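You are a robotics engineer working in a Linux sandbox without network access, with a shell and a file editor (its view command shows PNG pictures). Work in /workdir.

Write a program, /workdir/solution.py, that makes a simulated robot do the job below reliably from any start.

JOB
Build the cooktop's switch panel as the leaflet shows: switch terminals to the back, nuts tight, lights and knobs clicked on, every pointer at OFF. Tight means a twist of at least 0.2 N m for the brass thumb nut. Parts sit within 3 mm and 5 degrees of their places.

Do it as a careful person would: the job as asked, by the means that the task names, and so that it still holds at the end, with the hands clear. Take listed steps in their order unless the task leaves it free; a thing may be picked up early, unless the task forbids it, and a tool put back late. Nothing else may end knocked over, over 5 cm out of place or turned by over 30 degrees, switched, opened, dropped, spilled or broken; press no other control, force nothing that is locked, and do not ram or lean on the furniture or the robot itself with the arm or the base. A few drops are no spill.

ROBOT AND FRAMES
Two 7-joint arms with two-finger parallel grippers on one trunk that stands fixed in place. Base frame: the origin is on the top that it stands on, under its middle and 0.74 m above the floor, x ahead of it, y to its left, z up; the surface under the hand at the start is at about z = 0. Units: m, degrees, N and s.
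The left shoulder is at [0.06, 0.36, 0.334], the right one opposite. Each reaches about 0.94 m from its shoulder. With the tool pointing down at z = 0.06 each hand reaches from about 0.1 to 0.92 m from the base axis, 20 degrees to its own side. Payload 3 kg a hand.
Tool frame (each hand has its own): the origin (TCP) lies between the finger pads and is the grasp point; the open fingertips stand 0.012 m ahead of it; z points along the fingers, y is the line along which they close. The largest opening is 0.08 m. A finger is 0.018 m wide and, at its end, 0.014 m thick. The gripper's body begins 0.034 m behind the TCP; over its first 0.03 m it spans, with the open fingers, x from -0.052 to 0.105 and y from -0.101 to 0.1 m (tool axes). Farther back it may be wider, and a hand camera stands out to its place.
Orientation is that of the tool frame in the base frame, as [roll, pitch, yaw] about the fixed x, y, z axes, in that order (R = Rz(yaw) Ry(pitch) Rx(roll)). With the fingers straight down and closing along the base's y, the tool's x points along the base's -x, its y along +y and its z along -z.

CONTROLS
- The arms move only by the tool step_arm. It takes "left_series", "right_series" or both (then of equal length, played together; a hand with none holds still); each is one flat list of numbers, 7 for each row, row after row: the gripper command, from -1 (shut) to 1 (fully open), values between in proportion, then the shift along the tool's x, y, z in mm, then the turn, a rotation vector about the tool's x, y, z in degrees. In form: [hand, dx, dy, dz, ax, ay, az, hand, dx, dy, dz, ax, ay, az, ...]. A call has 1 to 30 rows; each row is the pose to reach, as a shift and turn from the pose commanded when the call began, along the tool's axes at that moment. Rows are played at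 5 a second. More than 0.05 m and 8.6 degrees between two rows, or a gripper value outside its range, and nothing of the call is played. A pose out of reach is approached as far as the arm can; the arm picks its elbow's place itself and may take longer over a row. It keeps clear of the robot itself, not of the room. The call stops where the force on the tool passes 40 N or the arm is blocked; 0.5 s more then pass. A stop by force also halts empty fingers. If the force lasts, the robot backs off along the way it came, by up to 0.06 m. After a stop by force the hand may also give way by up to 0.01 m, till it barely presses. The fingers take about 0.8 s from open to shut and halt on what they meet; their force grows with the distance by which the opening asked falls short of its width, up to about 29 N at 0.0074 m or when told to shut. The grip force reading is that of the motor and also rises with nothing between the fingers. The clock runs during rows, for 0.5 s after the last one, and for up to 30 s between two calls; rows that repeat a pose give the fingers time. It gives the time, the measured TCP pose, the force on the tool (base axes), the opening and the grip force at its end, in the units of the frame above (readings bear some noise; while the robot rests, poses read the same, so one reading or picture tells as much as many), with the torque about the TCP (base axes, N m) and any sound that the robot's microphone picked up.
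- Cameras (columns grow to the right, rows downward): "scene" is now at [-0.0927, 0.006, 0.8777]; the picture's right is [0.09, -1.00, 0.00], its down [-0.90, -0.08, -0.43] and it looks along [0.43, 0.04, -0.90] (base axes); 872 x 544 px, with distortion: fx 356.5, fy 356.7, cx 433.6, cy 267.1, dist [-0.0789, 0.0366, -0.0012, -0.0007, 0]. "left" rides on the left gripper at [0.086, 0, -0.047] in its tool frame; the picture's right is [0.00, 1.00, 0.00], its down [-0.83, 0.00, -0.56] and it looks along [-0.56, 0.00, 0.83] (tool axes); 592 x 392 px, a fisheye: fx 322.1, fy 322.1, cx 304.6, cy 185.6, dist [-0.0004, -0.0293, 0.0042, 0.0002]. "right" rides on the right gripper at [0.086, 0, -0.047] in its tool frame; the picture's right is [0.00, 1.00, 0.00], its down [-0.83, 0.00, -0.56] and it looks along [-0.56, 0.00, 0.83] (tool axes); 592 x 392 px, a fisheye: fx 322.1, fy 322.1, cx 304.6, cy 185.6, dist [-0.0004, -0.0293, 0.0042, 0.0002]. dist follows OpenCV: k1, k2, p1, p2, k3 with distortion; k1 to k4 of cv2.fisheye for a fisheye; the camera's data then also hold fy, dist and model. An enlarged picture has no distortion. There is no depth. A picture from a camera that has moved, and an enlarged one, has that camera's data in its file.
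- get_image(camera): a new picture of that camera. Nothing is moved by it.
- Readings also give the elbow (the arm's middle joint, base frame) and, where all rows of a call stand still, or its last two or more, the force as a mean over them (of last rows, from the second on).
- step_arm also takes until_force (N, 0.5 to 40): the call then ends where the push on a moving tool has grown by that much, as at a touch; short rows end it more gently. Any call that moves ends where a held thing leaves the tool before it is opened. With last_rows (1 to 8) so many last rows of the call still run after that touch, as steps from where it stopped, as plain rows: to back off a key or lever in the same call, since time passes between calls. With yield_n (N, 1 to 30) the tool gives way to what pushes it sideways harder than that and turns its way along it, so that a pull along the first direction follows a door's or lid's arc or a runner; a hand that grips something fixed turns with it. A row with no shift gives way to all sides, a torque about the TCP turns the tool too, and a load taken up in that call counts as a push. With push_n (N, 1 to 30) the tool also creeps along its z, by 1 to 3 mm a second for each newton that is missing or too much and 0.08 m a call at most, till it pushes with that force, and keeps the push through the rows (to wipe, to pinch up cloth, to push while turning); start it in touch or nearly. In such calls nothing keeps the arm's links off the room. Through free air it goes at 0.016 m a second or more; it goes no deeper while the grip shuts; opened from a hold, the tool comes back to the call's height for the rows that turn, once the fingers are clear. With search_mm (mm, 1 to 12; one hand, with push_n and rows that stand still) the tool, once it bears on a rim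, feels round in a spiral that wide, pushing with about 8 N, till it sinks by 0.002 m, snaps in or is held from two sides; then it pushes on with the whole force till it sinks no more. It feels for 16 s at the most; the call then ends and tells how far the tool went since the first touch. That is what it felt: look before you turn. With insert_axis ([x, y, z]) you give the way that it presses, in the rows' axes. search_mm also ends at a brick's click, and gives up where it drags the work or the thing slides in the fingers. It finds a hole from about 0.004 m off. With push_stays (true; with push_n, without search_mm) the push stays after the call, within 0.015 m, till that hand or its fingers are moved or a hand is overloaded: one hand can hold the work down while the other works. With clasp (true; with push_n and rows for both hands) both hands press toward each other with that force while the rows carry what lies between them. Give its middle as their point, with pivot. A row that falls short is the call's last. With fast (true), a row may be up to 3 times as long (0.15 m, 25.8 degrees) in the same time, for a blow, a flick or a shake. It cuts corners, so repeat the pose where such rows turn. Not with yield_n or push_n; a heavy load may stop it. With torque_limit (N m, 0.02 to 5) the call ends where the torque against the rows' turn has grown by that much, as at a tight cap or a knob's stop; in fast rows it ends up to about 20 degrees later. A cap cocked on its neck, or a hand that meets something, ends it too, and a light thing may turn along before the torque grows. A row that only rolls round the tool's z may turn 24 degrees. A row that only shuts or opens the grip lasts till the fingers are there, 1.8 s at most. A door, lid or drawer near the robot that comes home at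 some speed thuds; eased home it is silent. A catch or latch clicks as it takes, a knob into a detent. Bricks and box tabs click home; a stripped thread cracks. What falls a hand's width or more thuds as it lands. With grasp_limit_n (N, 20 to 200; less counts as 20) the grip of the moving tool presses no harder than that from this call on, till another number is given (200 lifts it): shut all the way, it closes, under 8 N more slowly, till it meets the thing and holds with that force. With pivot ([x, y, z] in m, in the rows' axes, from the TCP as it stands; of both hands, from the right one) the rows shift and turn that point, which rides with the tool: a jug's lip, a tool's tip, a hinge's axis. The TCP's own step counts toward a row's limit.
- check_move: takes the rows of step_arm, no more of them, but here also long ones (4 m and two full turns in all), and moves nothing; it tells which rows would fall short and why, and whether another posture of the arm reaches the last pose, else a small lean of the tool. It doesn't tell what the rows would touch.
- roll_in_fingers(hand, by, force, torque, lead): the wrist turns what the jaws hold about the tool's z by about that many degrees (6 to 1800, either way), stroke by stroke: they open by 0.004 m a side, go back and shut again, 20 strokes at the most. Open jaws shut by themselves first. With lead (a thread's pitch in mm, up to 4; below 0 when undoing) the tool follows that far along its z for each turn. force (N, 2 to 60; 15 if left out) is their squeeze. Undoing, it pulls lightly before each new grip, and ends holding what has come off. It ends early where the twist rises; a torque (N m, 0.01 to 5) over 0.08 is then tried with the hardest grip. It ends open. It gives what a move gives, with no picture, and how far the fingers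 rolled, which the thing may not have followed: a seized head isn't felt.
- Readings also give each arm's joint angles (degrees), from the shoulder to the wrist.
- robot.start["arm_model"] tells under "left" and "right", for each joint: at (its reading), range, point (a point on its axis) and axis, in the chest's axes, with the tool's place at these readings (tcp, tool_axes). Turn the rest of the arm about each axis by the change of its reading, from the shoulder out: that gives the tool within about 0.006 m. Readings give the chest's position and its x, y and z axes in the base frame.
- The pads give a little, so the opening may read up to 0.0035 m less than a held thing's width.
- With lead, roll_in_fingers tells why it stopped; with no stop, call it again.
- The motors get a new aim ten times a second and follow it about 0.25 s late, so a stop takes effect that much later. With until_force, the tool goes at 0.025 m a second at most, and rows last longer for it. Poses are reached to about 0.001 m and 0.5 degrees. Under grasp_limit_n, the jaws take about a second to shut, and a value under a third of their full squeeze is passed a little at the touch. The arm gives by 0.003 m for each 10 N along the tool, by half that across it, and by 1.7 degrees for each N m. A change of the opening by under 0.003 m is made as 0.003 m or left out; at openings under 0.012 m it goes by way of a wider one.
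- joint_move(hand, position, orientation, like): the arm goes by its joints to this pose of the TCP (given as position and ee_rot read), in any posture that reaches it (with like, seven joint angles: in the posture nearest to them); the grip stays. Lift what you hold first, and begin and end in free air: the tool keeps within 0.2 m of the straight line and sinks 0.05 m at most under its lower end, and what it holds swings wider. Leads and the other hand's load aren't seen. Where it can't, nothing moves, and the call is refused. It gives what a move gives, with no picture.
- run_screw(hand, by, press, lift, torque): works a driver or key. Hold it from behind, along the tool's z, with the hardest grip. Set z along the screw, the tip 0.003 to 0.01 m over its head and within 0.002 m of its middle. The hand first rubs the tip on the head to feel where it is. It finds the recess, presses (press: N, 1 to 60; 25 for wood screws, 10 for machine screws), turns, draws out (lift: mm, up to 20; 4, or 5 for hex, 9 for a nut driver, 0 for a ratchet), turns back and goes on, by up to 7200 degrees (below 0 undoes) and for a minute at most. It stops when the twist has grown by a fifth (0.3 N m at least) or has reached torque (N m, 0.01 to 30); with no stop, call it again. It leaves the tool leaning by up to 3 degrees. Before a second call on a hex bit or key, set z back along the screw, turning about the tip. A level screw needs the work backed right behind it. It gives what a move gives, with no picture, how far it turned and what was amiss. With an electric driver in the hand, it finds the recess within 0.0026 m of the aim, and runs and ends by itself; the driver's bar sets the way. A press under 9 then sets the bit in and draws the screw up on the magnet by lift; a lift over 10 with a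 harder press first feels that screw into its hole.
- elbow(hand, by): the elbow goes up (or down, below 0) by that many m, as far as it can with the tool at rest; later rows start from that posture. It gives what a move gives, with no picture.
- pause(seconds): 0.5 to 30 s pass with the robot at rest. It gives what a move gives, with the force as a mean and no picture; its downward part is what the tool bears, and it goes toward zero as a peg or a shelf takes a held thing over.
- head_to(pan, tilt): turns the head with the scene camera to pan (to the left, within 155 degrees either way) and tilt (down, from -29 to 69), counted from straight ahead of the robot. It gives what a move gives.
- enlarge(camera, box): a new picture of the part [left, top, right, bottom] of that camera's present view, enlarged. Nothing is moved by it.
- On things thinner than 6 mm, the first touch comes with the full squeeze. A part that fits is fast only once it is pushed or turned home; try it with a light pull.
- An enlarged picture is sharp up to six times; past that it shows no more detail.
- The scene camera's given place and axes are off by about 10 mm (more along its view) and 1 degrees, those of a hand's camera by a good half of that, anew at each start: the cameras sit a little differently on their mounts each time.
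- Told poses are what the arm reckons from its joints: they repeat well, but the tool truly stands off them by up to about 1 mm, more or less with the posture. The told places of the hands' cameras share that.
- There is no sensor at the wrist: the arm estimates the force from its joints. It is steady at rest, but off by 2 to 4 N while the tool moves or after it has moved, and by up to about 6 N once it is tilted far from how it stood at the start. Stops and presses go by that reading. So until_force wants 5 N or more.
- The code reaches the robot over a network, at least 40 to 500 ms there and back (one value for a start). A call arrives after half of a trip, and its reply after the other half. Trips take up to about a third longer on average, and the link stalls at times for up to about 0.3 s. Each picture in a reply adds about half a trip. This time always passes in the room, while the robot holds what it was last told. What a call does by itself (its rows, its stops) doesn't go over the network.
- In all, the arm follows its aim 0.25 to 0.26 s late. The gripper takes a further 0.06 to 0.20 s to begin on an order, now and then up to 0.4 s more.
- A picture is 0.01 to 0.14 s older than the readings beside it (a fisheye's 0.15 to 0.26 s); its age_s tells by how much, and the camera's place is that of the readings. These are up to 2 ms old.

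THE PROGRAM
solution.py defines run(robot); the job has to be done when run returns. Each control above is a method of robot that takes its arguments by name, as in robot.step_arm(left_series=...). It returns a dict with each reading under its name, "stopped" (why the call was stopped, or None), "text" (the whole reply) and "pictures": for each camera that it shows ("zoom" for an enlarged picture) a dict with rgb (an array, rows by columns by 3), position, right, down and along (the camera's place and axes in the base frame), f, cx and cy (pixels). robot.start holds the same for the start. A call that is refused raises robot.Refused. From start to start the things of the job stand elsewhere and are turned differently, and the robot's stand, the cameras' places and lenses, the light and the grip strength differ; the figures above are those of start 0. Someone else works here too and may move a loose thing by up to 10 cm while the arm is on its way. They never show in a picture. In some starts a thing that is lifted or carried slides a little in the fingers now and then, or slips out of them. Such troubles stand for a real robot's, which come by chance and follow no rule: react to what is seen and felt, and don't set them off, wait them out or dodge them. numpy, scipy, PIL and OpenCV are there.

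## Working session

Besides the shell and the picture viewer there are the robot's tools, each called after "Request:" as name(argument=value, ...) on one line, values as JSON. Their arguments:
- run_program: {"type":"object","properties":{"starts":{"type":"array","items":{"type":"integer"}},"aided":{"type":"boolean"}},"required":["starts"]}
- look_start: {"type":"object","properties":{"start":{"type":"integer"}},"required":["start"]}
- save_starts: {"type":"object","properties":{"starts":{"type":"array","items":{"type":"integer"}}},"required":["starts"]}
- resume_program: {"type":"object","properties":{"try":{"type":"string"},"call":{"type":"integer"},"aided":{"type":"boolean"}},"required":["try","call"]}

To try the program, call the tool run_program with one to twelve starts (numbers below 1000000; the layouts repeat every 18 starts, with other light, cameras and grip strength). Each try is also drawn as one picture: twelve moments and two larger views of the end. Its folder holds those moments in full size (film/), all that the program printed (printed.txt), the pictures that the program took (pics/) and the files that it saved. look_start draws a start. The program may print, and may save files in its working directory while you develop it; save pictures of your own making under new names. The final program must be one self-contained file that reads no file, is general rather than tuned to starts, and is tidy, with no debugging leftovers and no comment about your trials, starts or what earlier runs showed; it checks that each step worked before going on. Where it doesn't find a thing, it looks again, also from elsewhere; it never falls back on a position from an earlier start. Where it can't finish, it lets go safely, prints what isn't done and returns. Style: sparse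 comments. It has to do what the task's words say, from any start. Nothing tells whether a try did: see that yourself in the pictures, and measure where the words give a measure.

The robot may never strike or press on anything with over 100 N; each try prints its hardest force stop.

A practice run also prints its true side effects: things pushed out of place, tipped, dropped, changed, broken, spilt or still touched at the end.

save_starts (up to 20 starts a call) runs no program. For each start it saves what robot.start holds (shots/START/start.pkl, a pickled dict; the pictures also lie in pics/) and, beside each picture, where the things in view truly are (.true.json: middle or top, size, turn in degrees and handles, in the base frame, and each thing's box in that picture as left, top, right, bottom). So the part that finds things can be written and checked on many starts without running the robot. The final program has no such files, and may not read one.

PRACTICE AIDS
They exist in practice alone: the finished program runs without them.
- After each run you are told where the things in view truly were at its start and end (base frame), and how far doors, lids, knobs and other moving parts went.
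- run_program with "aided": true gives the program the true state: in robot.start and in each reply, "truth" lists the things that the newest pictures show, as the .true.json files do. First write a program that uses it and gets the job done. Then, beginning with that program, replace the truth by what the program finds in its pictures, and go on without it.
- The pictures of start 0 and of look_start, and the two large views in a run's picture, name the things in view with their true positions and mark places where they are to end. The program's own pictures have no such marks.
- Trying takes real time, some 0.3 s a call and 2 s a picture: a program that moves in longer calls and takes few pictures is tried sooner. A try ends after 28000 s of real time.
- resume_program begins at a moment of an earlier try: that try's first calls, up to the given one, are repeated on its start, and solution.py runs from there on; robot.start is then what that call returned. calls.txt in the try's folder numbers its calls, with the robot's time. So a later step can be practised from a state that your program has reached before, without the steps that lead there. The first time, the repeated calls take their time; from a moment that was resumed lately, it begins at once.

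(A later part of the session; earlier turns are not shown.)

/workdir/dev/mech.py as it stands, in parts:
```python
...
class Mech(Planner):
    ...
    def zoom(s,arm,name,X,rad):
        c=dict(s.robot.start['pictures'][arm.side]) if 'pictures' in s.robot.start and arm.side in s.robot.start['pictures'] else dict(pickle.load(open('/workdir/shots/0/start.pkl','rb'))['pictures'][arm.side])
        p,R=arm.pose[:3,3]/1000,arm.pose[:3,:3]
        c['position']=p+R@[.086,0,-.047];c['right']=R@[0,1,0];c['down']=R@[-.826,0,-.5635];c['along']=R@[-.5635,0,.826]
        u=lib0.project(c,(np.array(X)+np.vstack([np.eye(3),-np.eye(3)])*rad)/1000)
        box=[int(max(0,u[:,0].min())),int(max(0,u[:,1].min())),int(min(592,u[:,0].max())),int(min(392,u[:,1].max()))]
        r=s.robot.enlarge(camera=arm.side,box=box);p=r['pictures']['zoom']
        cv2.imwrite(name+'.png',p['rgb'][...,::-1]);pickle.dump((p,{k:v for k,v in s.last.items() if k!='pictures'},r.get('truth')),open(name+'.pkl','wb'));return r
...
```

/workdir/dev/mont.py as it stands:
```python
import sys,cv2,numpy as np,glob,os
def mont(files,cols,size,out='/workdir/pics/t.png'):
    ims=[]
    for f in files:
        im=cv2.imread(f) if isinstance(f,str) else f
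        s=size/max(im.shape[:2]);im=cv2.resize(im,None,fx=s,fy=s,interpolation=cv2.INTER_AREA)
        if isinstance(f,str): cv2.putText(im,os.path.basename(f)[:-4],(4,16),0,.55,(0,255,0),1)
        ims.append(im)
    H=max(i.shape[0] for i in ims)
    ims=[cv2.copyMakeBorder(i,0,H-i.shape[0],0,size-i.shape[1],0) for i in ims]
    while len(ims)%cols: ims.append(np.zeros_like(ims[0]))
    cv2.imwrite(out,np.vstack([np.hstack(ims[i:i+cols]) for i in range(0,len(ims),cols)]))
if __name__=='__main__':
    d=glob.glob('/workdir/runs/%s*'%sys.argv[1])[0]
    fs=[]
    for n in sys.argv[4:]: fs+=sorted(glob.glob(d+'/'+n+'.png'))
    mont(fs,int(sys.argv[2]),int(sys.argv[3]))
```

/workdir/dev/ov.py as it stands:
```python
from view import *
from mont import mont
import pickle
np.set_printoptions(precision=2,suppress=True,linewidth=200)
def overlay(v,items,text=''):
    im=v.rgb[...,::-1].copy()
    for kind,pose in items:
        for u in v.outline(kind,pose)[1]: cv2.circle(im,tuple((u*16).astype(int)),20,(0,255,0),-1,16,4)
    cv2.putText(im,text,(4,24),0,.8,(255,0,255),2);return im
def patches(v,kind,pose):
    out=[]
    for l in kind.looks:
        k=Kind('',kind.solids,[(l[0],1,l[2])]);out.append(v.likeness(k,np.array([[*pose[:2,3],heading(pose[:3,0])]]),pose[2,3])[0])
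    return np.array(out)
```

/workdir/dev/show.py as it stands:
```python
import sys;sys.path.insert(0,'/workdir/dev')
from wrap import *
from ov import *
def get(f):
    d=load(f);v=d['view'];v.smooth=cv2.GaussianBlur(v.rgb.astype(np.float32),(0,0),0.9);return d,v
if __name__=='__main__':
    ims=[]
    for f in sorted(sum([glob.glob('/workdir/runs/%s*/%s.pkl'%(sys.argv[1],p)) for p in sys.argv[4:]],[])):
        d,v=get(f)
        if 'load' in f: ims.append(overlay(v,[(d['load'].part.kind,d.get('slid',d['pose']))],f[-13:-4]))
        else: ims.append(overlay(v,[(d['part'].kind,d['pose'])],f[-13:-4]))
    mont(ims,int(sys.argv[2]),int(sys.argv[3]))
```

View /workdir/pics/t.png

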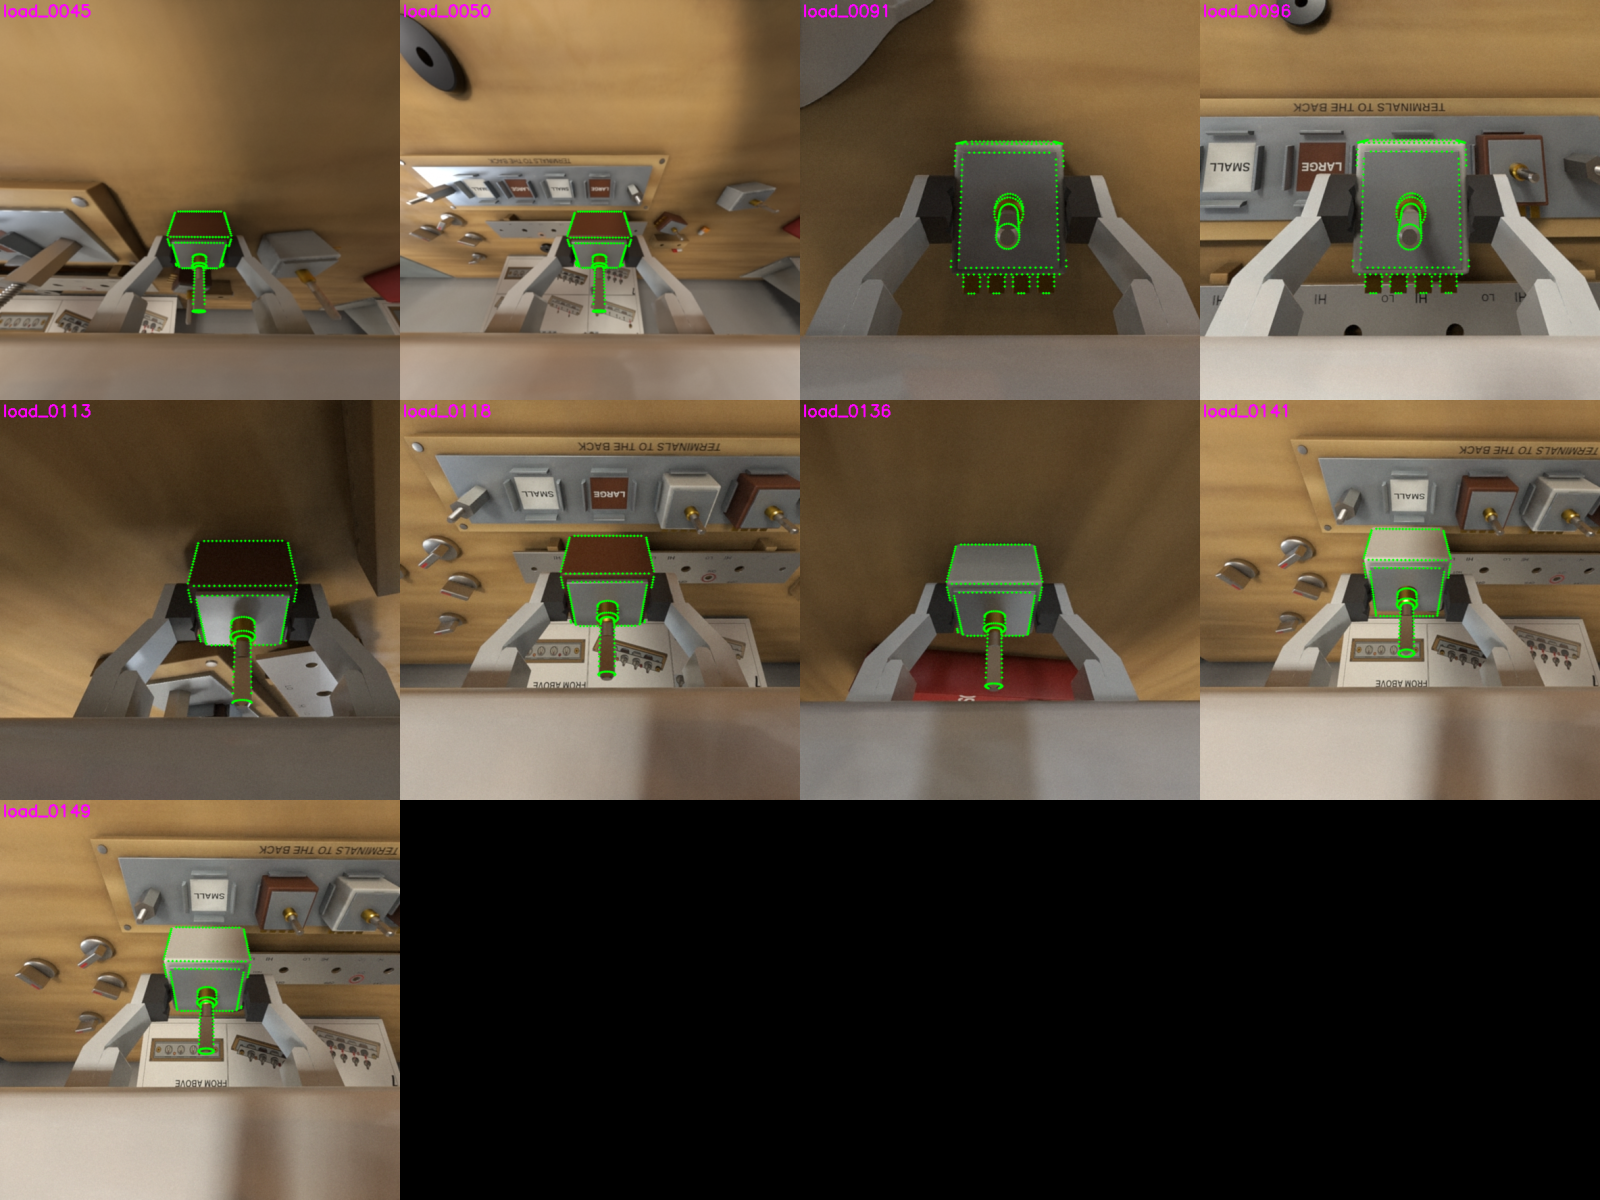

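```bash
cd /workdir; grep -h "CHECKPOINT" runs/030_start3/log.txt; grep -h "LOAD\|SEATED\|CAL" runs/030_start*/log.txt | cut -c1-200 | head -48; sed -n '/CHECKPOINT 5/,$p' runs/030_start3/log.txt | cut -c1-400 | head -70
```

```text
[70 94s] ## CHECKPOINT 0 call 70 00:57:32
[90 121s] ## CHECKPOINT 1 call 90 00:58:05
[110 147s] ## CHECKPOINT 2 call 110 00:58:36
[149 189s] ## CHECKPOINT 3 call 149 00:59:26
[174 240s] ## CHECKPOINT 4 call 174 01:00:35
[194 265s] ## CHECKPOINT 5 call 194 01:01:11
[30 37s] ## CAL right [ 0.67  2.88 17.15 -0.73 -0.22  0.04] [304.14 135.53   0.     0.     0.    -0.09]
[45 95s] ## LOAD brown switch 0.66 [-0.32  0.15 -0.42 -0.18 -0.58  0.24] true-est [-1.5 -0.4  0.5] yaw 0.3
[50 101s] ## LOAD brown switch 0.58 [-0.19  0.3   0.33  0.22  0.86 -0.09] true-est [-1.2  0.4  0.2] yaw 0.1
[56 110s] ## SEATED brown switch 0.65 [-0.18  0.44  0.    0.    0.    0.64] true-est [-1.8  0.5  0.4] yaw 0.1
[78 153s] ## CAL left [ 1.71 -2.58 -4.83 -0.57  0.39 -0.25] [302.98 134.58   0.     0.     0.    -0.22]
[91 171s] ## LOAD white switch 0.77 [-0.35 -0.56  0.48  0.15  0.14  0.08] true-est [0.2 0.3 0.5] yaw 0.0
[96 177s] ## LOAD white switch 0.76 [-0.32  0.05  0.15 -0.03  0.44 -0.05] true-est [-0.2  0.   0.5] yaw 0.5
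[102 186s] ## SEATED white switch 0.70 [ 0.3   0.43  0.    0.    0.   -0.43] true-est [0.4 0.4 0.4] yaw 0.2
[113 202s] ## LOAD brown switch 0.68 [-0.48  0.22  0.14  0.18 -0.3  -0.17] true-est [0.5 1.4 0.5] yaw 0.0
[118 211s] ## LOAD brown switch 0.78 [ 0.16 -0.3  -0.04  0.14 -1.13  0.39] true-est [-0.8  0.4  0.6] yaw 0.2
[124 220s] ## SEATED brown switch 0.70 [ 0.34  0.03  0.    0.    0.   -0.06] true-est [-0.3  0.4  0.4] yaw 0.2
[136 238s] ## LOAD white switch 0.76 [ 0.04  0.44  0.22  0.11 -0.05 -0.13] true-est [ 0.2 -0.2  0.5] yaw 0.4
[141 245s] ## LOAD white switch 0.60 [ 0.47 -0.34  5.25  0.36 -4.28  0.89] true-est [-1.4  0.8 -6.6] yaw 0.1
[149 263s] ## LOAD white switch 0.72 [ 0.58 -0.97  6.65  0.01  0.56  0.59] true-est [-1.6  0.2 -6.4] yaw 0.0
[32 44s] ## CAL left [-3.88  3.89 -1.92  0.69  0.1   0.69] [ 302.31 -165.6     0.      0.      0.     -0.21]
[79 108s] ## LOAD brown switch 0.75 [-0.57 -0.35  0.22 -0.14 -0.92  0.7 ] true-est [-0.4  0.3  0.5] yaw -0.4
[83 112s] ## LOAD brown switch 0.84 [-0.61 -0.23  0.4   0.43 -0.36 -0.04] true-est [-0.4 -0.1  0.9] yaw 0.1
[89 120s] ## SEATED brown switch 0.66 [ 0.31 -0.32  0.    0.    0.   -0.22] true-est [-0.2  0.6  0.4] yaw 0.2
[99 133s] ## LOAD white switch 0.62 [-1.69 -0.2   0.52  0.35  0.81 -0.01] true-est [-0.  -0.3  0.5] yaw -0.2
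[103 137s] ## LOAD white switch 0.69 [-0.06 -0.31 -0.61 -0.5   1.11 -0.49] true-est [0.2 0.  0.3] yaw 0.3
[109 146s] ## SEATED white switch 0.56 [-0.21 -0.23  0.    0.    0.   -0.36] true-est [0.1 0.6 0.4] yaw 0.2
[137 172s] ## LOAD brown switch 0.76 [-1.1  -0.61  0.32 -0.03 -0.35  0.17] true-est [-0.1  0.1  0.5] yaw 0.0
[142 179s] ## LOAD brown switch 0.69 [-0.18  0.47 -0.47 -0.3   0.29  0.07] true-est [0.1 0.1 0.5] yaw -0.0
[148 187s] ## SEATED brown switch 0.68 [-0.41 -0.17  0.    0.    0.   -0.2 ] true-est [0.3 0.6 0.4] yaw 0.2
[159 202s] ## LOAD white switch 0.70 [-0.31 -0.7  -0.81  0.24 -4.3   0.34] true-est [-0.4  0.   0.5] yaw -0.1
[165 212s] ## LOAD white switch 0.73 [-0.64  0.91 -0.14 -0.56  0.41 -0.15] true-est [0.6 0.4 0.4] yaw 0.3
[173 238s] ## SEATED white switch 0.65 [-0.26 -0.    0.    0.    0.   -0.01] true-est [0.5 0.6 0.4] yaw 0.2
[183 251s] ## LOAD plate 0.94 [-0.11 -0.47  0.13  0.09  0.2   0.09] true-est [ 0.1  0.9 -1. ] yaw 0.1
[187 255s] ## LOAD plate 0.92 [ 0.04 -0.07  0.13 -0.24  0.03  0.01] true-est [-0.   0.8 -1.2] yaw 0.1
[193 264s] ## SEATED plate 0.93 [-0.66  0.21  0.    0.    0.   -0.01] true-est [-0.3  0.6 -1.7] yaw 0.2
[231 324s] ## CAL right [ 1.17  5.14 -2.53  0.24  0.53 -0.83] [ 302.31 -165.6     0.      0.      0.     -0.21]
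[240 332s] ## LOAD nut 0.95 [-2.36  0.48  1.04 -0.41 -1.36 -0.  ] true-est [-1.  -0.3  0.5] yaw 77.1
[244 337s] ## LOAD nut 0.95 [-1.76 -0.08  0.4  -0.1   0.13  0.  ] true-est [ 0.7 -0.6 -0.2] yaw 77.2
[266 744s] ## LOAD nut 0.96 [-1.99  0.26  1.18  0.06 -0.95  0.  ] true-est [-1.1 -0.6  0.5] yaw -63.1
[273 754s] ## LOAD nut 0.97 [-1.86  0.03  0.53  0.04 -0.53  0.  ] true-est [ 0.9 -0.6 -0.7] yaw -63.6
[281 793s] ## LOAD nut 0.93 [-1.63  0.27  0.06  0.06 -0.29 -0.02] true-est [ 0.3 -0.6  0. ] yaw -63.9
[303 853s] ## LOAD nut 0.93 [-1.33  0.52  0.77 -0.16 -1.18 -0.  ] true-est [-0.4 -0.2  0.5] yaw -65.0
[308 859s] ## LOAD nut 0.93 [-1.71 -1.42  0.73 -0.09  0.03  0.01] true-est [ 0.1  0.1 -0.3] yaw -64.7
[316 898s] ## LOAD nut 0.91 [-1.4  -1.14  0.52  0.02  0.16  0.02] true-est [ 0.4 -0.4  0.2] yaw -66.7
[338 957s] ## LOAD nut 0.95 [-1.36  0.47  0.56  0.08 -0.77  0.  ] true-est [ 0.  -0.5  0.5] yaw -69.1
[343 964s] ## LOAD nut 0.95 [-1.86 -1.24  1.    0.01 -0.22  0.01] true-est [ 0.5 -0.5 -0.2] yaw -69.7
[351 1003s] ## LOAD nut 0.98 [-1.5  -1.07  0.97  0.05 -0.45  0.02] true-est [ 0.1 -0.2 -0.1] yaw -72.6
[373 1061s] ## LOAD nut 0.94 [-2.25  0.53  0.69 -0.45 -1.27 -0.  ] true-est [-0.7 -0.4  0.5] yaw -73.1
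[378 1068s] ## LOAD nut 0.96 [-1.8   0.22  0.47 -0.02 -0.08 -0.02] true-est [ 0.8 -0.4  0.1] yaw -74.0
[386 1107s] ## LOAD nut 0.96 [-1.55  0.14  0.5   0.   -0.01 -0.01] true-est [ 0.9 -0.2  0.6] yaw -73.8
[408 1166s] ## LOAD nut 0.95 [-1.65  0.47  0.93  0.09 -1.47  0.  ] true-est [-0.5 -0.2  0.5] yaw -73.8
[413 1173s] ## LOAD nut 0.99 [-1.8   0.21  0.51  0.04 -0.18 -0.01] true-est [ 0.3 -0.3  0.2] yaw -73.8
[421 1211s] ## LOAD nut 0.97 [-1.74  0.14 -0.04  0.07  0.05 -0.  ] true-est [ 0.5 -0.4  0.5] yaw -74.1
[194 265s] ## CHECKPOINT 5 call 194 01:01:11
[194 265s] ## PICK nut False right [ 381.95 -578.01] cost 31 staging None
[195 268s] joint_move l  [ 310.2 -197.5  170.6] gap 80.1 F [ 0.3 -0.7 -1.3]  J[ 60.  22.   4. 114.  14.  44. -17.]
[196 271s] joint_move l  [660.2 402.2 350.4] gap 80.1 F [ 0.5  0.2 -1.3]  J[ -5.   5.  -1. 111.   7.  58.  -9.]
[197 275s] joint_move l  [198.9 876.6 518.1] gap 80.1 F [ 0.2 -1.3 -1.5]  J[-74. -12.  -0. 108.  -0.  72.   0.]
[198 277s] joint_move r  [ 473.5 -516.4  348.8] gap 80.1 F [ 0.3 -1.3 -1.8]  J[ 24. -25. -48. 134.   4.  66.  34.]
[199 279s] joint_move r  [ 335.  -198.9  281.2] gap 80.1 F [ 0.5 -3.3 -0.1]  J[ 27. -37.  -2. 161.  10.  60.  66.]
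[200 279s] get_image {'camera': 'right'}
[201 279s] enlarge {'camera': 'right', 'box': [73, 0, 559, 313]}
[202 281s] joint_move r  [ 348.8 -166.   280.7] gap 80.1 F [-0.2 -1.5 -1.1]  J[ 32. -27.  -0. 152.   6.  63.  28.]
[203 281s] enlarge {'camera': 'right', 'box': [53, 0, 554, 208]}
[204 283s] joint_move r  [ 335.8 -132.4  281.2] gap 80.1 F [-0.4 -0.9 -0.3]  J[ 37. -24.   3. 150.   0.  65.  -6.]
[205 283s] enlarge {'camera': 'right', 'box': [49, 0, 536, 313]}
[206 286s] joint_move r  [ 302.  -118.3  280.8] gap 80.1 F [-1.  -2.8 -2.5]  J[ 46. -29.   3. 154.  -7.  62. -39.]
[207 286s] enlarge {'camera': 'right', 'box': [172, 0, 437, 312]}
[208 288s] joint_move r  [ 268.4 -132.1  280.7] gap 80.1 F [-0.9 -2.1 -1.5]  J[ 49. -41.   3. 164.  -9.  58. -78.]
[209 288s] enlarge {'camera': 'right', 'box': [72, 0, 559, 312]}
[210 290s] joint_move r  [ 255.  -165.5  280.4] gap 80.1 F [-0.3 -0.3 -0.7]  J[  64.  -57.  -16.  172.  -26.   60. -114.]
[211 290s] enlarge {'camera': 'right', 'box': [54, 0, 555, 208]}
[212 292s] joint_move r  [ 268.8 -198.9  281.3] gap 80.1 F [-0.2  0.2 -0.8]  J[  82.  -83.  -47.  172.  -52.   79. -148.]
[213 292s] enlarge {'camera': 'right', 'box': [51, 0, 537, 313]}
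[214 299s] joint_move r  [ 302.3 -212.1  281.3] gap 80.1 F [ 0.3  0.3 -1.2]  J[ 10. -53.  18. 170.  27.  61.  98.]
[215 299s] enlarge {'camera': 'right', 'box': [171, 0, 437, 311]}
[216 303s] joint_move r  [ 414.6 -611.3  280.8] gap 80.1 F [-0.1 -1.1  0.1]  J[-29. -10.  -7. 136.   0.  64.   9.]
[217 303s] enlarge {'camera': 'right', 'box': [175, 0, 434, 206]}
[218 304s] joint_move r  [ 411.7 -574.1  201.8] gap 80.1 F [-1.   0.1  0.4]  J[-36.  -7.   6. 146.  -6.  49. -26.]
[219 304s] enlarge {'camera': 'right', 'box': [249, 55, 350, 152]}
[220 308s] joint_move r  [ 394.8 -568.6  123. ] gap 80.1 F [-0.2 -0.8 -0.7]  J[ 16.   1. -47. 155. -20.  29. -58.]
[221 308s] enlarge {'camera': 'right', 'box': [209, 57, 396, 237]}
[222 310s] joint_move r  [ 382.4 -544.7  201.7] gap 80.1 F [-0.1 -1.4 -1.1]  J[ -30.  -19.    2.  163.  -16.   33. -105.]
[223 310s] enlarge {'camera': 'right', 'box': [249, 53, 348, 148]}
[224 312s] joint_move r  [ 368.9 -561.3  123.5] gap 80.1 F [ 0.9 -2.4 -0.1]  J[ -34.   -5.   -2.  168.  -14.    8. -156.]
[225 312s] enlarge {'camera': 'right', 'box': [209, 46, 398, 228]}
[226 315s] joint_move r  [ 348.3 -581.8  201.7] gap 80.1 F [ 0.8 -0.7 -1. ]  J[  13.  -38.  -62.  163.  -46.   38. -188.]
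[227 315s] enlarge {'camera': 'right', 'box': [245, 50, 345, 146]}
[228 322s] joint_move r  [ 368.6 -591.8  122.8] gap 80.1 F [ 0.1 -0.5 -0.4]  J[-39.  -2.   2. 159.  26.  23.  74.]
[229 322s] enlarge {'camera': 'right', 'box': [205, 51, 393, 231]}
[230 324s] joint_move r  [ 382.3 -607.2  201.9] gap 80.1 F [-0.5  0.3 -1. ]  J[-31.  -9.  -9. 149.   8.  47.  44.]
[231 324s] enlarge {'camera': 'right', 'box': [252, 57, 352, 153]}
[231 324s] ## CAL right [ 1.17  5.14 -2.53  0.24  0.53 -0.83] [ 302.31 -165.6     0.      0.      0.     -0.21]
[232 326s] joint_move r  [ 381.9 -577.8  102.8] gap 80.1 F [-0.9 -1.2 -1. ]  J[-30.   3.  -4. 158.   0.  19.  86.]
[234 326s] enlarge {'camera': 'right', 'box': [96, 0, 475, 296]}
[234 326s] ## NOTE | nut [ 382. -578.    0.] 0 sc0.92 true-est [-1.1 -0.3  0.5] yaw 78.0 | ring [ 367. -490.    0.] 0 sc0.65  | knob [ 465. -551.    0.] 102 sc0.59  | knob [ 309. -554.    0.] -4 sc0.46 
[236 328s] step_arm r  [ 381.9 -577.9  103. ] gap 40.9 F [-0.8 -1.2 -1.1]  
[237 329s] step_arm r  [ 381.4 -578.    45. ] gap 40.9 F [-0.3 -0.3 -0.5]  
[238 331s] step_arm r {'until_force': 10} [ 382.  -578.1   15.4] gap 40.9 F [-0.2 -2.3 -0.9]  
[239 332s] step_arm r  [ 382.1 -577.6   15.4] gap 24.1 F [ 0.4 -3.  -1.2]  
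[240 332s] enlarge {'camera': 'right', 'box': [143, 147, 419, 392]}
[240 332s] ## LOAD nut 0.95 [-2.36  0.48  1.04 -0.41 -1.36 -0.  ] true-est [-1.  -0.3  0.5] yaw 77.1
[241 334s] step_arm r  [ 381.4 -577.2  102.7] gap 24.1 F [-1.5 -0.2 -2.8]  
[242 337s] joint_move r  [302.2 -13.3 109.1] gap 24.1 F [ 0.2 -1.9 -0.7]  J[ 42.   6.  12. 152.  -4.  22.  88.]
[244 337s] enlarge {'camera': 'right', 'box': [149, 152, 417, 392]}
[244 337s] ## LOAD nut 0.95 [-1.76 -0.08  0.4  -0.1   0.13  0.  ] true-est [ 0.7 -0.6 -0.2] yaw 77.2
[245 338s] step_arm r  [302.3 -13.3  77.1] gap 24.1 F [ 0.1 -0.8 -2.2]  
[246 340s] step_arm r {'until_force': 6} [302.5 -12.3  65.9] gap 24.1 F [-0.4  2.6 -0.8] stopped in row 6 (right hand): TOUCH 
[247 404s] roll_in_fingers r {'by': 1800, 'lead': 1, 'torque': 0.4} [303.  -12.8  64.2] gap 38.5 F [-0.3 -0.8  0.7]  
[247 404s]    TEXT ['fingers rolled: 960.0', 'strokes: 6']
[248 469s] roll_in_fingers r {'by': 1800, 'lead': 1, 'torque': 0.4} [303.  -12.7  60.7] gap 38.5 F [-0.7  0.2 -0.8]  
[248 469s]    TEXT ['fingers rolled: 900.0', 'strokes: 6']
[249 530s] roll_in_fingers r {'by': 1800, 'lead': 1, 'torque': 0.4} [303.5 -12.5  58.5] gap 38.5 F [-1.3 -0.7 -1.4]  
[249 530s]    TEXT ['fingers rolled: 625.0', 'strokes: 6']
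[250 599s] roll_in_fingers r {'by': 1800, 'lead': 1, 'torque': 0.4} [303.  -13.5  57.5] gap 38.5 F [ 0.5 -1.2 -0.6]  
[250 599s]    TEXT ['fingers rolled: 630.0', 'strokes: 9']
[251 659s] roll_in_fingers r {'by': 1800, 'lead': 1, 'torque': 0.4} [303.1 -12.4  57.7] gap 38.5 F [-1.1  0.2 -0.9]  
[251 659s]    TEXT ['fingers rolled: 720.0', 'strokes: 5']
[252 726s] roll_in_fingers r {'by': 1800, 'lead': 1, 'torque': 0.4} [303.9 -12.8  57.4] gap 38.5 F [ 1.9 -1.9 -0.3]  
[252 726s]    TEXT ['fingers rolled: 636.0', 'strokes: 6']
[252 726s] ## RECOVER the nut at +152 mm did not get tight: None
[253 727s] step_arm r  [302.6 -13.9 109.1] gap 38.5 F [-0.7  0.5 -1.8]  
[253 727s] ## PICK nut False right [ 212.38 -593.96] cost 61 staging None
```

```bash
cd /workdir; sed -n '1,/CHECKPOINT 0/p' runs/030_start3/log.txt | grep -v enlarge | cut -c1-250 | tail -42; grep -n -B3 -A6 "REFUSED" runs/030_start3/log.txt | tail -30 | cut -c1-200
```

```text
[32 44s] ## NOTE | white switch [231. 249.   0.] 179 sc0.63  | white switch [310. 262.   0.] 8 sc0.75  | brown switch [341. 128.   0.] -0 sc0.59  | brown switch [260. 151.   0.] -151 sc0.64  | orange light [401.  41.   0.] -69 sc0.62 
[32 44s] ## NOTE | nut [ 380. -581.    0.] 0 sc0.97  | ring [ 366. -492.    0.] 0 sc0.91  | knob [ 463. -556.    0.] 101 sc0.67  | knob [ 389. -427.    0.] 1 sc0.67  | knob [ 308. -555.    0.] -12 sc0.65  | knob [ 467. -386.    0.] 72 sc0.54 
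[32 44s] ## NOTE | nut [ 380. -581.    0.] 0 sc0.97  | ring [ 366. -492.    0.] 0 sc0.91  | knob [ 389. -427.    0.] 1 sc0.67  | knob [ 308. -555.    0.] -12 sc0.65 
[33 68s] joint_move r  [ 184.8 -893.1  475.7] gap 80.1 F [ 0.3 -2.1 -1.9]  J[-25. -12. -50. 108.   0.  72.  -0.]
[34 73s] joint_move l  [ 434.9 -392.5  273.5] gap 80.1 F [-0.1 -0.2 -1. ]  J[  33.   61.   56.   61.  -55.   56. -188.]
[35 73s] REFUSED joint_move was refused: it found no way there; nothing moved
[36 74s] joint_move l  [ 338.7 -423.1  231.6] gap 80.1 F [ 1.4 -0.2 -0.2]  J[  35.   64.   58.   68.  -54.   48. -189.]
[37 74s] REFUSED joint_move was refused: it found no way there; nothing moved
[38 75s] joint_move l  [ 287.  -433.3  216.1] gap 80.1 F [ 0.8 -1.1 -0.7]  J[  36.   65.   59.   71.  -53.   45. -189.]
[39 75s] REFUSED joint_move was refused: it found no way there; nothing moved
[40 75s] REFUSED joint_move was refused: it found no way there; nothing moved
[41 75s] REFUSED joint_move was refused: it found no way there; nothing moved
[42 75s] REFUSED joint_move was refused: it found no way there; nothing moved
[43 76s] joint_move l  [ 273.7 -435.2  212.9] gap 80.1 F [ 0.7 -0.3 -0.2]  J[  36.   65.   59.   72.  -53.   44. -189.]
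[44 76s] REFUSED joint_move was refused: it found no way there; nothing moved
[45 76s] REFUSED joint_move was refused: it found no way there; nothing moved
[46 76s] REFUSED joint_move was refused: it found no way there; nothing moved
[47 76s] REFUSED joint_move was refused: it found no way there; nothing moved
[48 76s] REFUSED joint_move was refused: it found no way there; nothing moved
[49 76s] REFUSED joint_move was refused: it found no way there; nothing moved
[50 81s] joint_move l  [ 463.2 -422.1  413.4] gap 80.1 F [ 0.9 -0.5 -1.1]  J[ 48.  49.  24.  52.   9.  42. -33.]
[51 81s] REFUSED joint_move was refused: it found no way there; nothing moved
[52 84s] joint_move l  [ 345.9 -464.   289.2] gap 80.1 F [ 1.3 -1.5  0.2]  J[59. 51. 16. 62. 30. 34. 34.]
[53 84s] REFUSED joint_move was refused: it found no way there; nothing moved
[54 85s] joint_move l  [ 297.8 -465.9  227.6] gap 80.1 F [ 0.8 -1.9  0.9]  J[65. 52. 11. 68. 41. 30. 67.]
[55 85s] REFUSED joint_move was refused: it found no way there; nothing moved
[56 86s] joint_move l  [ 277.8 -462.9  198.5] gap 80.1 F [ 0.2 -0.9 -1.3]  J[67. 53.  9. 70. 46. 28. 84.]
[57 86s] REFUSED joint_move was refused: it found no way there; nothing moved
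[58 86s] REFUSED joint_move was refused: it found no way there; nothing moved
[59 88s] joint_move l  [ 269.6 -460.2  184.1] gap 80.1 F [ 0.7 -1.6  0.5]  J[70. 53.  7. 71. 50. 28. 92.]
[60 88s] REFUSED joint_move was refused: it found no way there; nothing moved
[61 88s] REFUSED joint_move was refused: it found no way there; nothing moved
[62 88s] REFUSED joint_move was refused: it found no way there; nothing moved
[63 88s] REFUSED joint_move was refused: it found no way there; nothing moved
[64 88s] REFUSED joint_move was refused: it found no way there; nothing moved
[65 88s] REFUSED joint_move was refused: it found no way there; nothing moved
[66 89s] joint_move l  [ 267.7 -459.7  182.2] gap 80.1 F [ 1.1  0.3 -0.4]  J[70. 53.  7. 71. 51. 28. 93.]
[67 89s] REFUSED joint_move was refused: it found no way there; nothing moved
[68 91s] joint_move l  [ 294.2 -419.8  207.9] gap 80.1 F [ 0.1 -1.4 -1.3]  J[58. 56. 18. 56. 16. 61. 99.]
[69 91s] ## NOTE | nut [ 382. -578.    0.] 0 sc0.94  | nut [ 212. -594.    0.] 0 sc0.93  | ring [ 186. -421.    0.] 0 sc0.79  | ring [ 368. -490.    0.] 0 sc0.68  | knob [ 391. -425.    0.] 4 sc0.68  | knob [ 311. -553.    0.] -6 sc0.48 
[70 94s] pause {'seconds': 0.5}
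[70 94s] ## CHECKPOINT 0 call 70 00:57:32
74:[67 89s] REFUSED joint_move was refused: it found no way there; nothing moved
75-[68 91s] joint_move l  [ 294.2 -419.8  207.9] gap 80.1 F [ 0.1 -1.4 -1.3]  J[58. 56. 18. 56. 16. 61. 99.]
76-[69 91s] enlarge {'camera': 'left', 'box': [103, 0, 507, 309]}
77-[69 91s] ## NOTE | nut [ 382. -578.    0.] 0 sc0.94  | nut [ 212. -594.    0.] 0 sc0.93  | ring [ 186. -421.    0.] 0 sc0.79  | ring [ 368. -490.    0.] 0 sc0.68  | knob [ 391. -425.    0.] 4 sc0.6
78-[70 94s] pause {'seconds': 0.5}
79-[70 94s] ## CHECKPOINT 0 call 70 00:57:32
80-[70 94s] ## PICK brown switch False left [341.13 127.54] cost 13 staging None
--
126-[110 147s] ## PICK brown switch False left [259.44 150.94] cost 60 staging None
127-[111 151s] joint_move l  [440.6  67.9 195.6] gap 80.1 F [ 0.7 -0.6 -0.7]  J[-16.   9.  61. 135. -42.  56.  -2.]
128-[112 153s] joint_move l  [393.8 217.5 138.2] gap 80.1 F [ 1.5  0.4 -1.4]  J[-73.  39.  99. 159. -84.  64. -57.]
129:[113 153s] REFUSED joint_move was refused: it found no way there; nothing moved
130:[114 153s] REFUSED joint_move was refused: it found no way there; nothing moved
131-[115 154s] joint_move l  [363.1 202.  124.2] gap 80.1 F [ 0.9  0.6 -0.2]  J[-72.  42.  97. 162. -83.  61. -56.]
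132:[116 154s] REFUSED joint_move was refused: it found no way there; nothing moved
133:[117 154s] REFUSED joint_move was refused: it found no way there; nothing moved
134:[118 154s] REFUSED joint_move was refused: it found no way there; nothing moved
135:[119 154s] REFUSED joint_move was refused: it found no way there; nothing moved
136:[120 154s] REFUSED joint_move was refused: it found no way there; nothing moved
137:[121 154s] REFUSED joint_move was refused: it found no way there; nothing moved
138:[122 154s] REFUSED joint_move was refused: it found no way there; nothing moved
139:[123 154s] REFUSED joint_move was refused: it found no way there; nothing moved
140:[124 154s] REFUSED joint_move was refused: it found no way there; nothing moved
141:[125 154s] REFUSED joint_move was refused: it found no way there; nothing moved
142-[125 154s] ## RECOVER joint_move was refused: it found no way there; nothing moved
143-[125 154s] ## PICK brown switch False left [259.44 150.94] cost 51 staging None
144-[126 158s] joint_move l  [404.7 445.5 170.8] gap 80.1 F [ 0.6 -0.3 -0.6]  J[-79.  15.  89. 153. -71.  83. -56.]
145-[127 161s] joint_move l  [319.3 276.1 111.6] gap 80.1 F [ 2.   0.7 -0.1]  J[-30.  -0.  58. 157. -22.  58.  -4.]
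146-[128 163s] joint_move l  [315.9  91.9 178.7] gap 80.1 F [-0.4 -0.8 -1.8]  J[ 32. -15.  14. 162.  26.  32.  49.]
147-[129 164s] joint_move l  [256.6 149.7 103.1] gap 80.1 F [ 1.8 -0.5 -1. ]  J[ 41.  -9.   5. 171.  36.  26.  41.]
```

```bash
cd /workdir; ls runs/030_start1 runs/030_start1/film | grep -v pkl | tr '\n' ' '; sed -n '1,/CAL/p' runs/030_start1/log.txt | tail -20 | cut -c1-150; python - <<'E'
import sys,glob;sys.path.insert(0,'/workdir/dev')
from mont import *
fs=sorted(glob.glob('runs/030_start1/pics/*zoom.png'))[7:15]
mont(fs,4,400)
E
```

```text
runs/030_start1: calls.txt film film.png log.txt pics printed.txt solution.py  runs/030_start1/film: 00_0s.png 01_14s.png 02_31s.png 03_64s.png 04_84s.png 05_101s.png 06_124s.png 07_151s.png 08_182s.png 09_204s.png 10_242s.png 11_287s.png [12 14s] joint_move l  [198.2 876.7 518.2] gap 80.1 F [-0.3 -0.3 -0.2]  J[-75. -12.   0. 108.   0.  72.  -0.]
[13 16s] joint_move r  [ 395.2 -190.8  461.2] gap 80.1 F [-1.1  1.7  0.2]  J[ 26. -30.  -3. 129.   6.  86.  47.]
[14 18s] joint_move r  [334.8 102.5 280.8] gap 80.1 F [-0.2  0.7  0.6]  J[ 59.   1.  -2. 126.  12.  52.  94.]
[15 18s] get_image {'camera': 'right'}
[16 18s] enlarge {'camera': 'right', 'box': [72, 0, 559, 312]}
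[17 21s] joint_move r  [327.5 203.3 202.3] gap 80.1 F [0.1 1.2 0. ]  J[ 62.  24.   1. 105.  10.  56.  56.]
[18 21s] enlarge {'camera': 'right', 'box': [93, 6, 376, 200]}
[19 24s] joint_move r  [319.   91.5 123.3] gap 80.1 F [ 0.   1.9 -0.5]  J[ 52.  19.   8. 126.   0.  45.  14.]
[20 24s] enlarge {'camera': 'right', 'box': [138, 0, 540, 352]}
[21 26s] joint_move r  [304.6 167.6 201.9] gap 80.1 F [ 0.   2.1 -0.5]  J[ 64.  19.   2. 111.  -5.  59. -21.]
[22 26s] enlarge {'camera': 'right', 'box': [195, 0, 407, 224]}
[23 28s] joint_move r  [290.3 207.4 123.9] gap 80.1 F [-0.9  0.1  0.4]  J[ 67.  29.   3. 110. -14.  47. -55.]
[24 28s] enlarge {'camera': 'right', 'box': [130, 0, 580, 283]}
[25 31s] joint_move r  [270.2  76.8 202.1] gap 80.1 F [-1.1  1.3 -1.6]  J[  96.   -1.  -31.  142.  -17.   36. -101.]
[26 31s] enlarge {'camera': 'right', 'box': [92, 0, 376, 189]}
[27 34s] joint_move r  [290.6 122.1 123.3] gap 80.1 F [-0.6  0.3 -0.6]  J[  65.   16.   -1.  137.   -9.   18. -152.]
[28 34s] enlarge {'camera': 'right', 'box': [73, 0, 517, 325]}
[29 37s] joint_move r  [304.7 160.8 202.4] gap 80.1 F [-1.2  0.7 -1.5]  J[   3.   23.   61.  127.  -27.   36. -188.]
[30 37s] enlarge {'camera': 'right', 'box': [195, 19, 407, 277]}
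[30 37s] ## CAL right [ 0.67  2.88 17.15 -0.73 -0.22  0.04] [304.14 135.53   0.     0.     0.    -0.09]
```

View /workdir/pics/t.png

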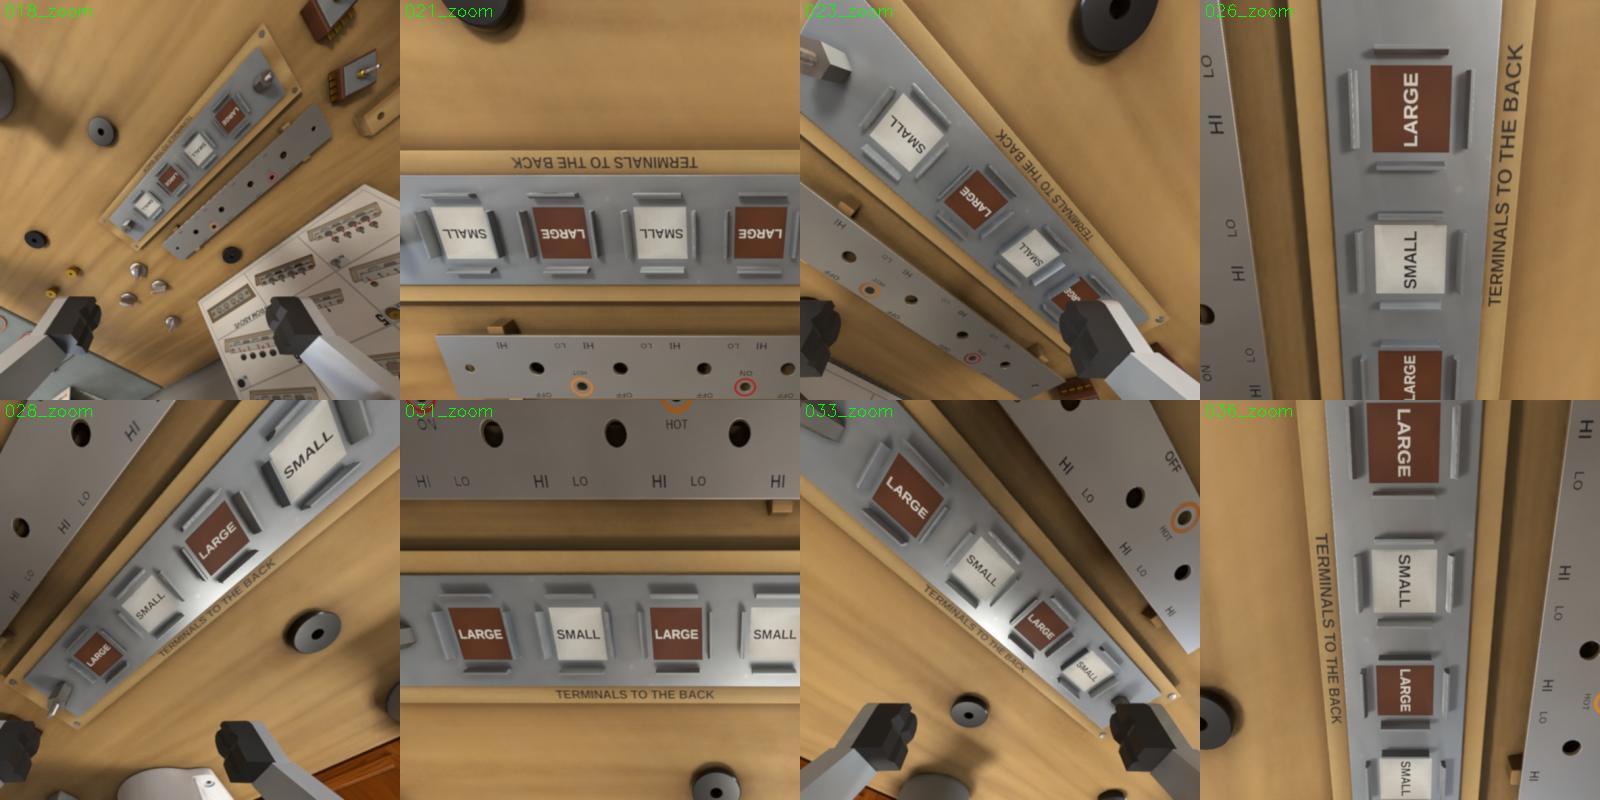

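View /workdir/runs/030_start1/film.png

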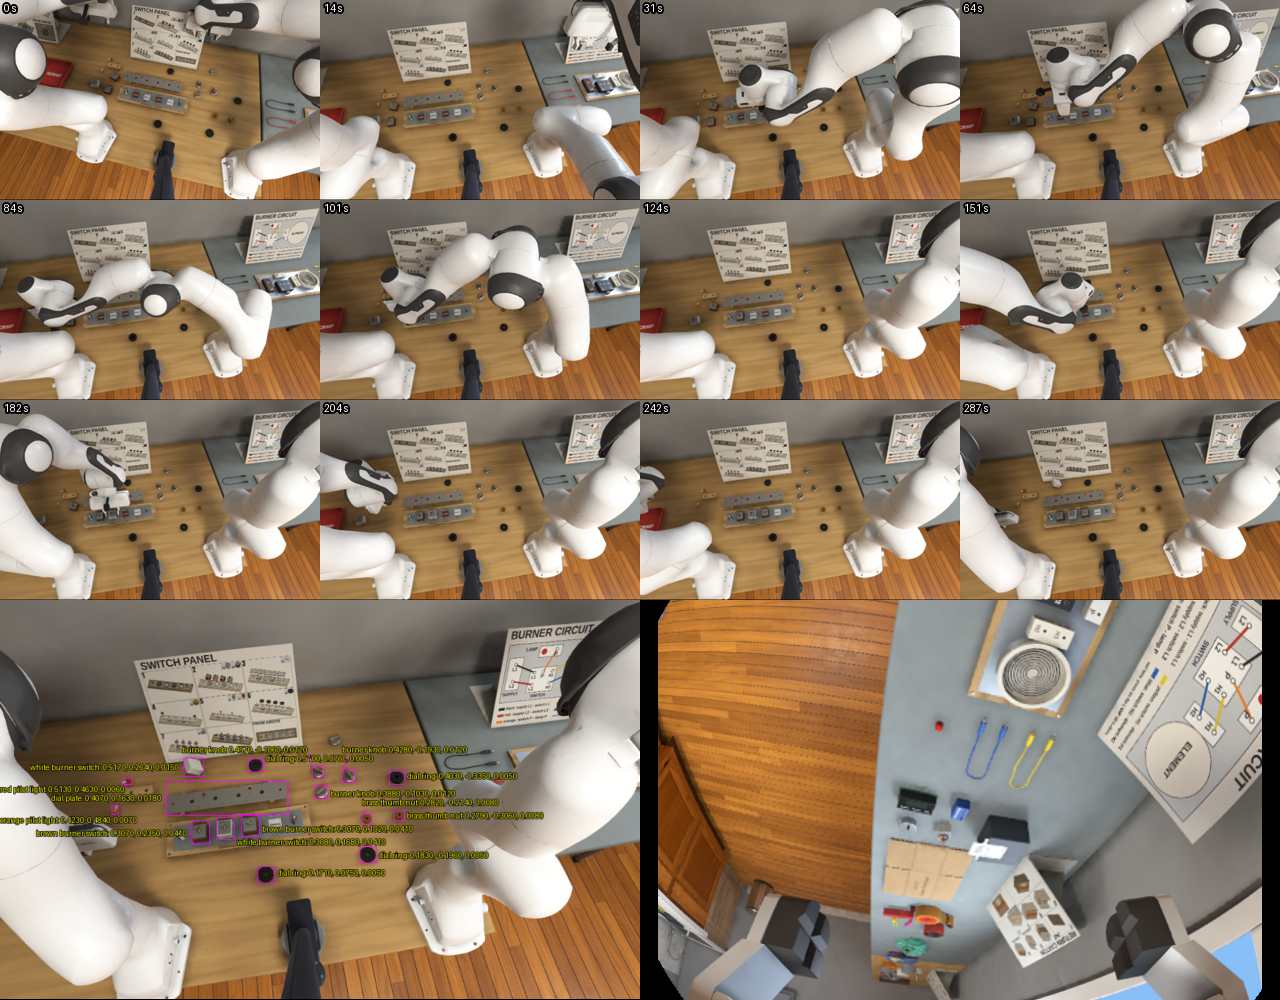

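```bash
cd /workdir; sed -i "s/d.get('slid',d\['pose'\])/d['pose']/" dev/show.py; python dev/show.py 030_start3 3 520 'load_024*' 'load_026*' 'load_027*' 'load_018*'
```

```text
(no output)
```

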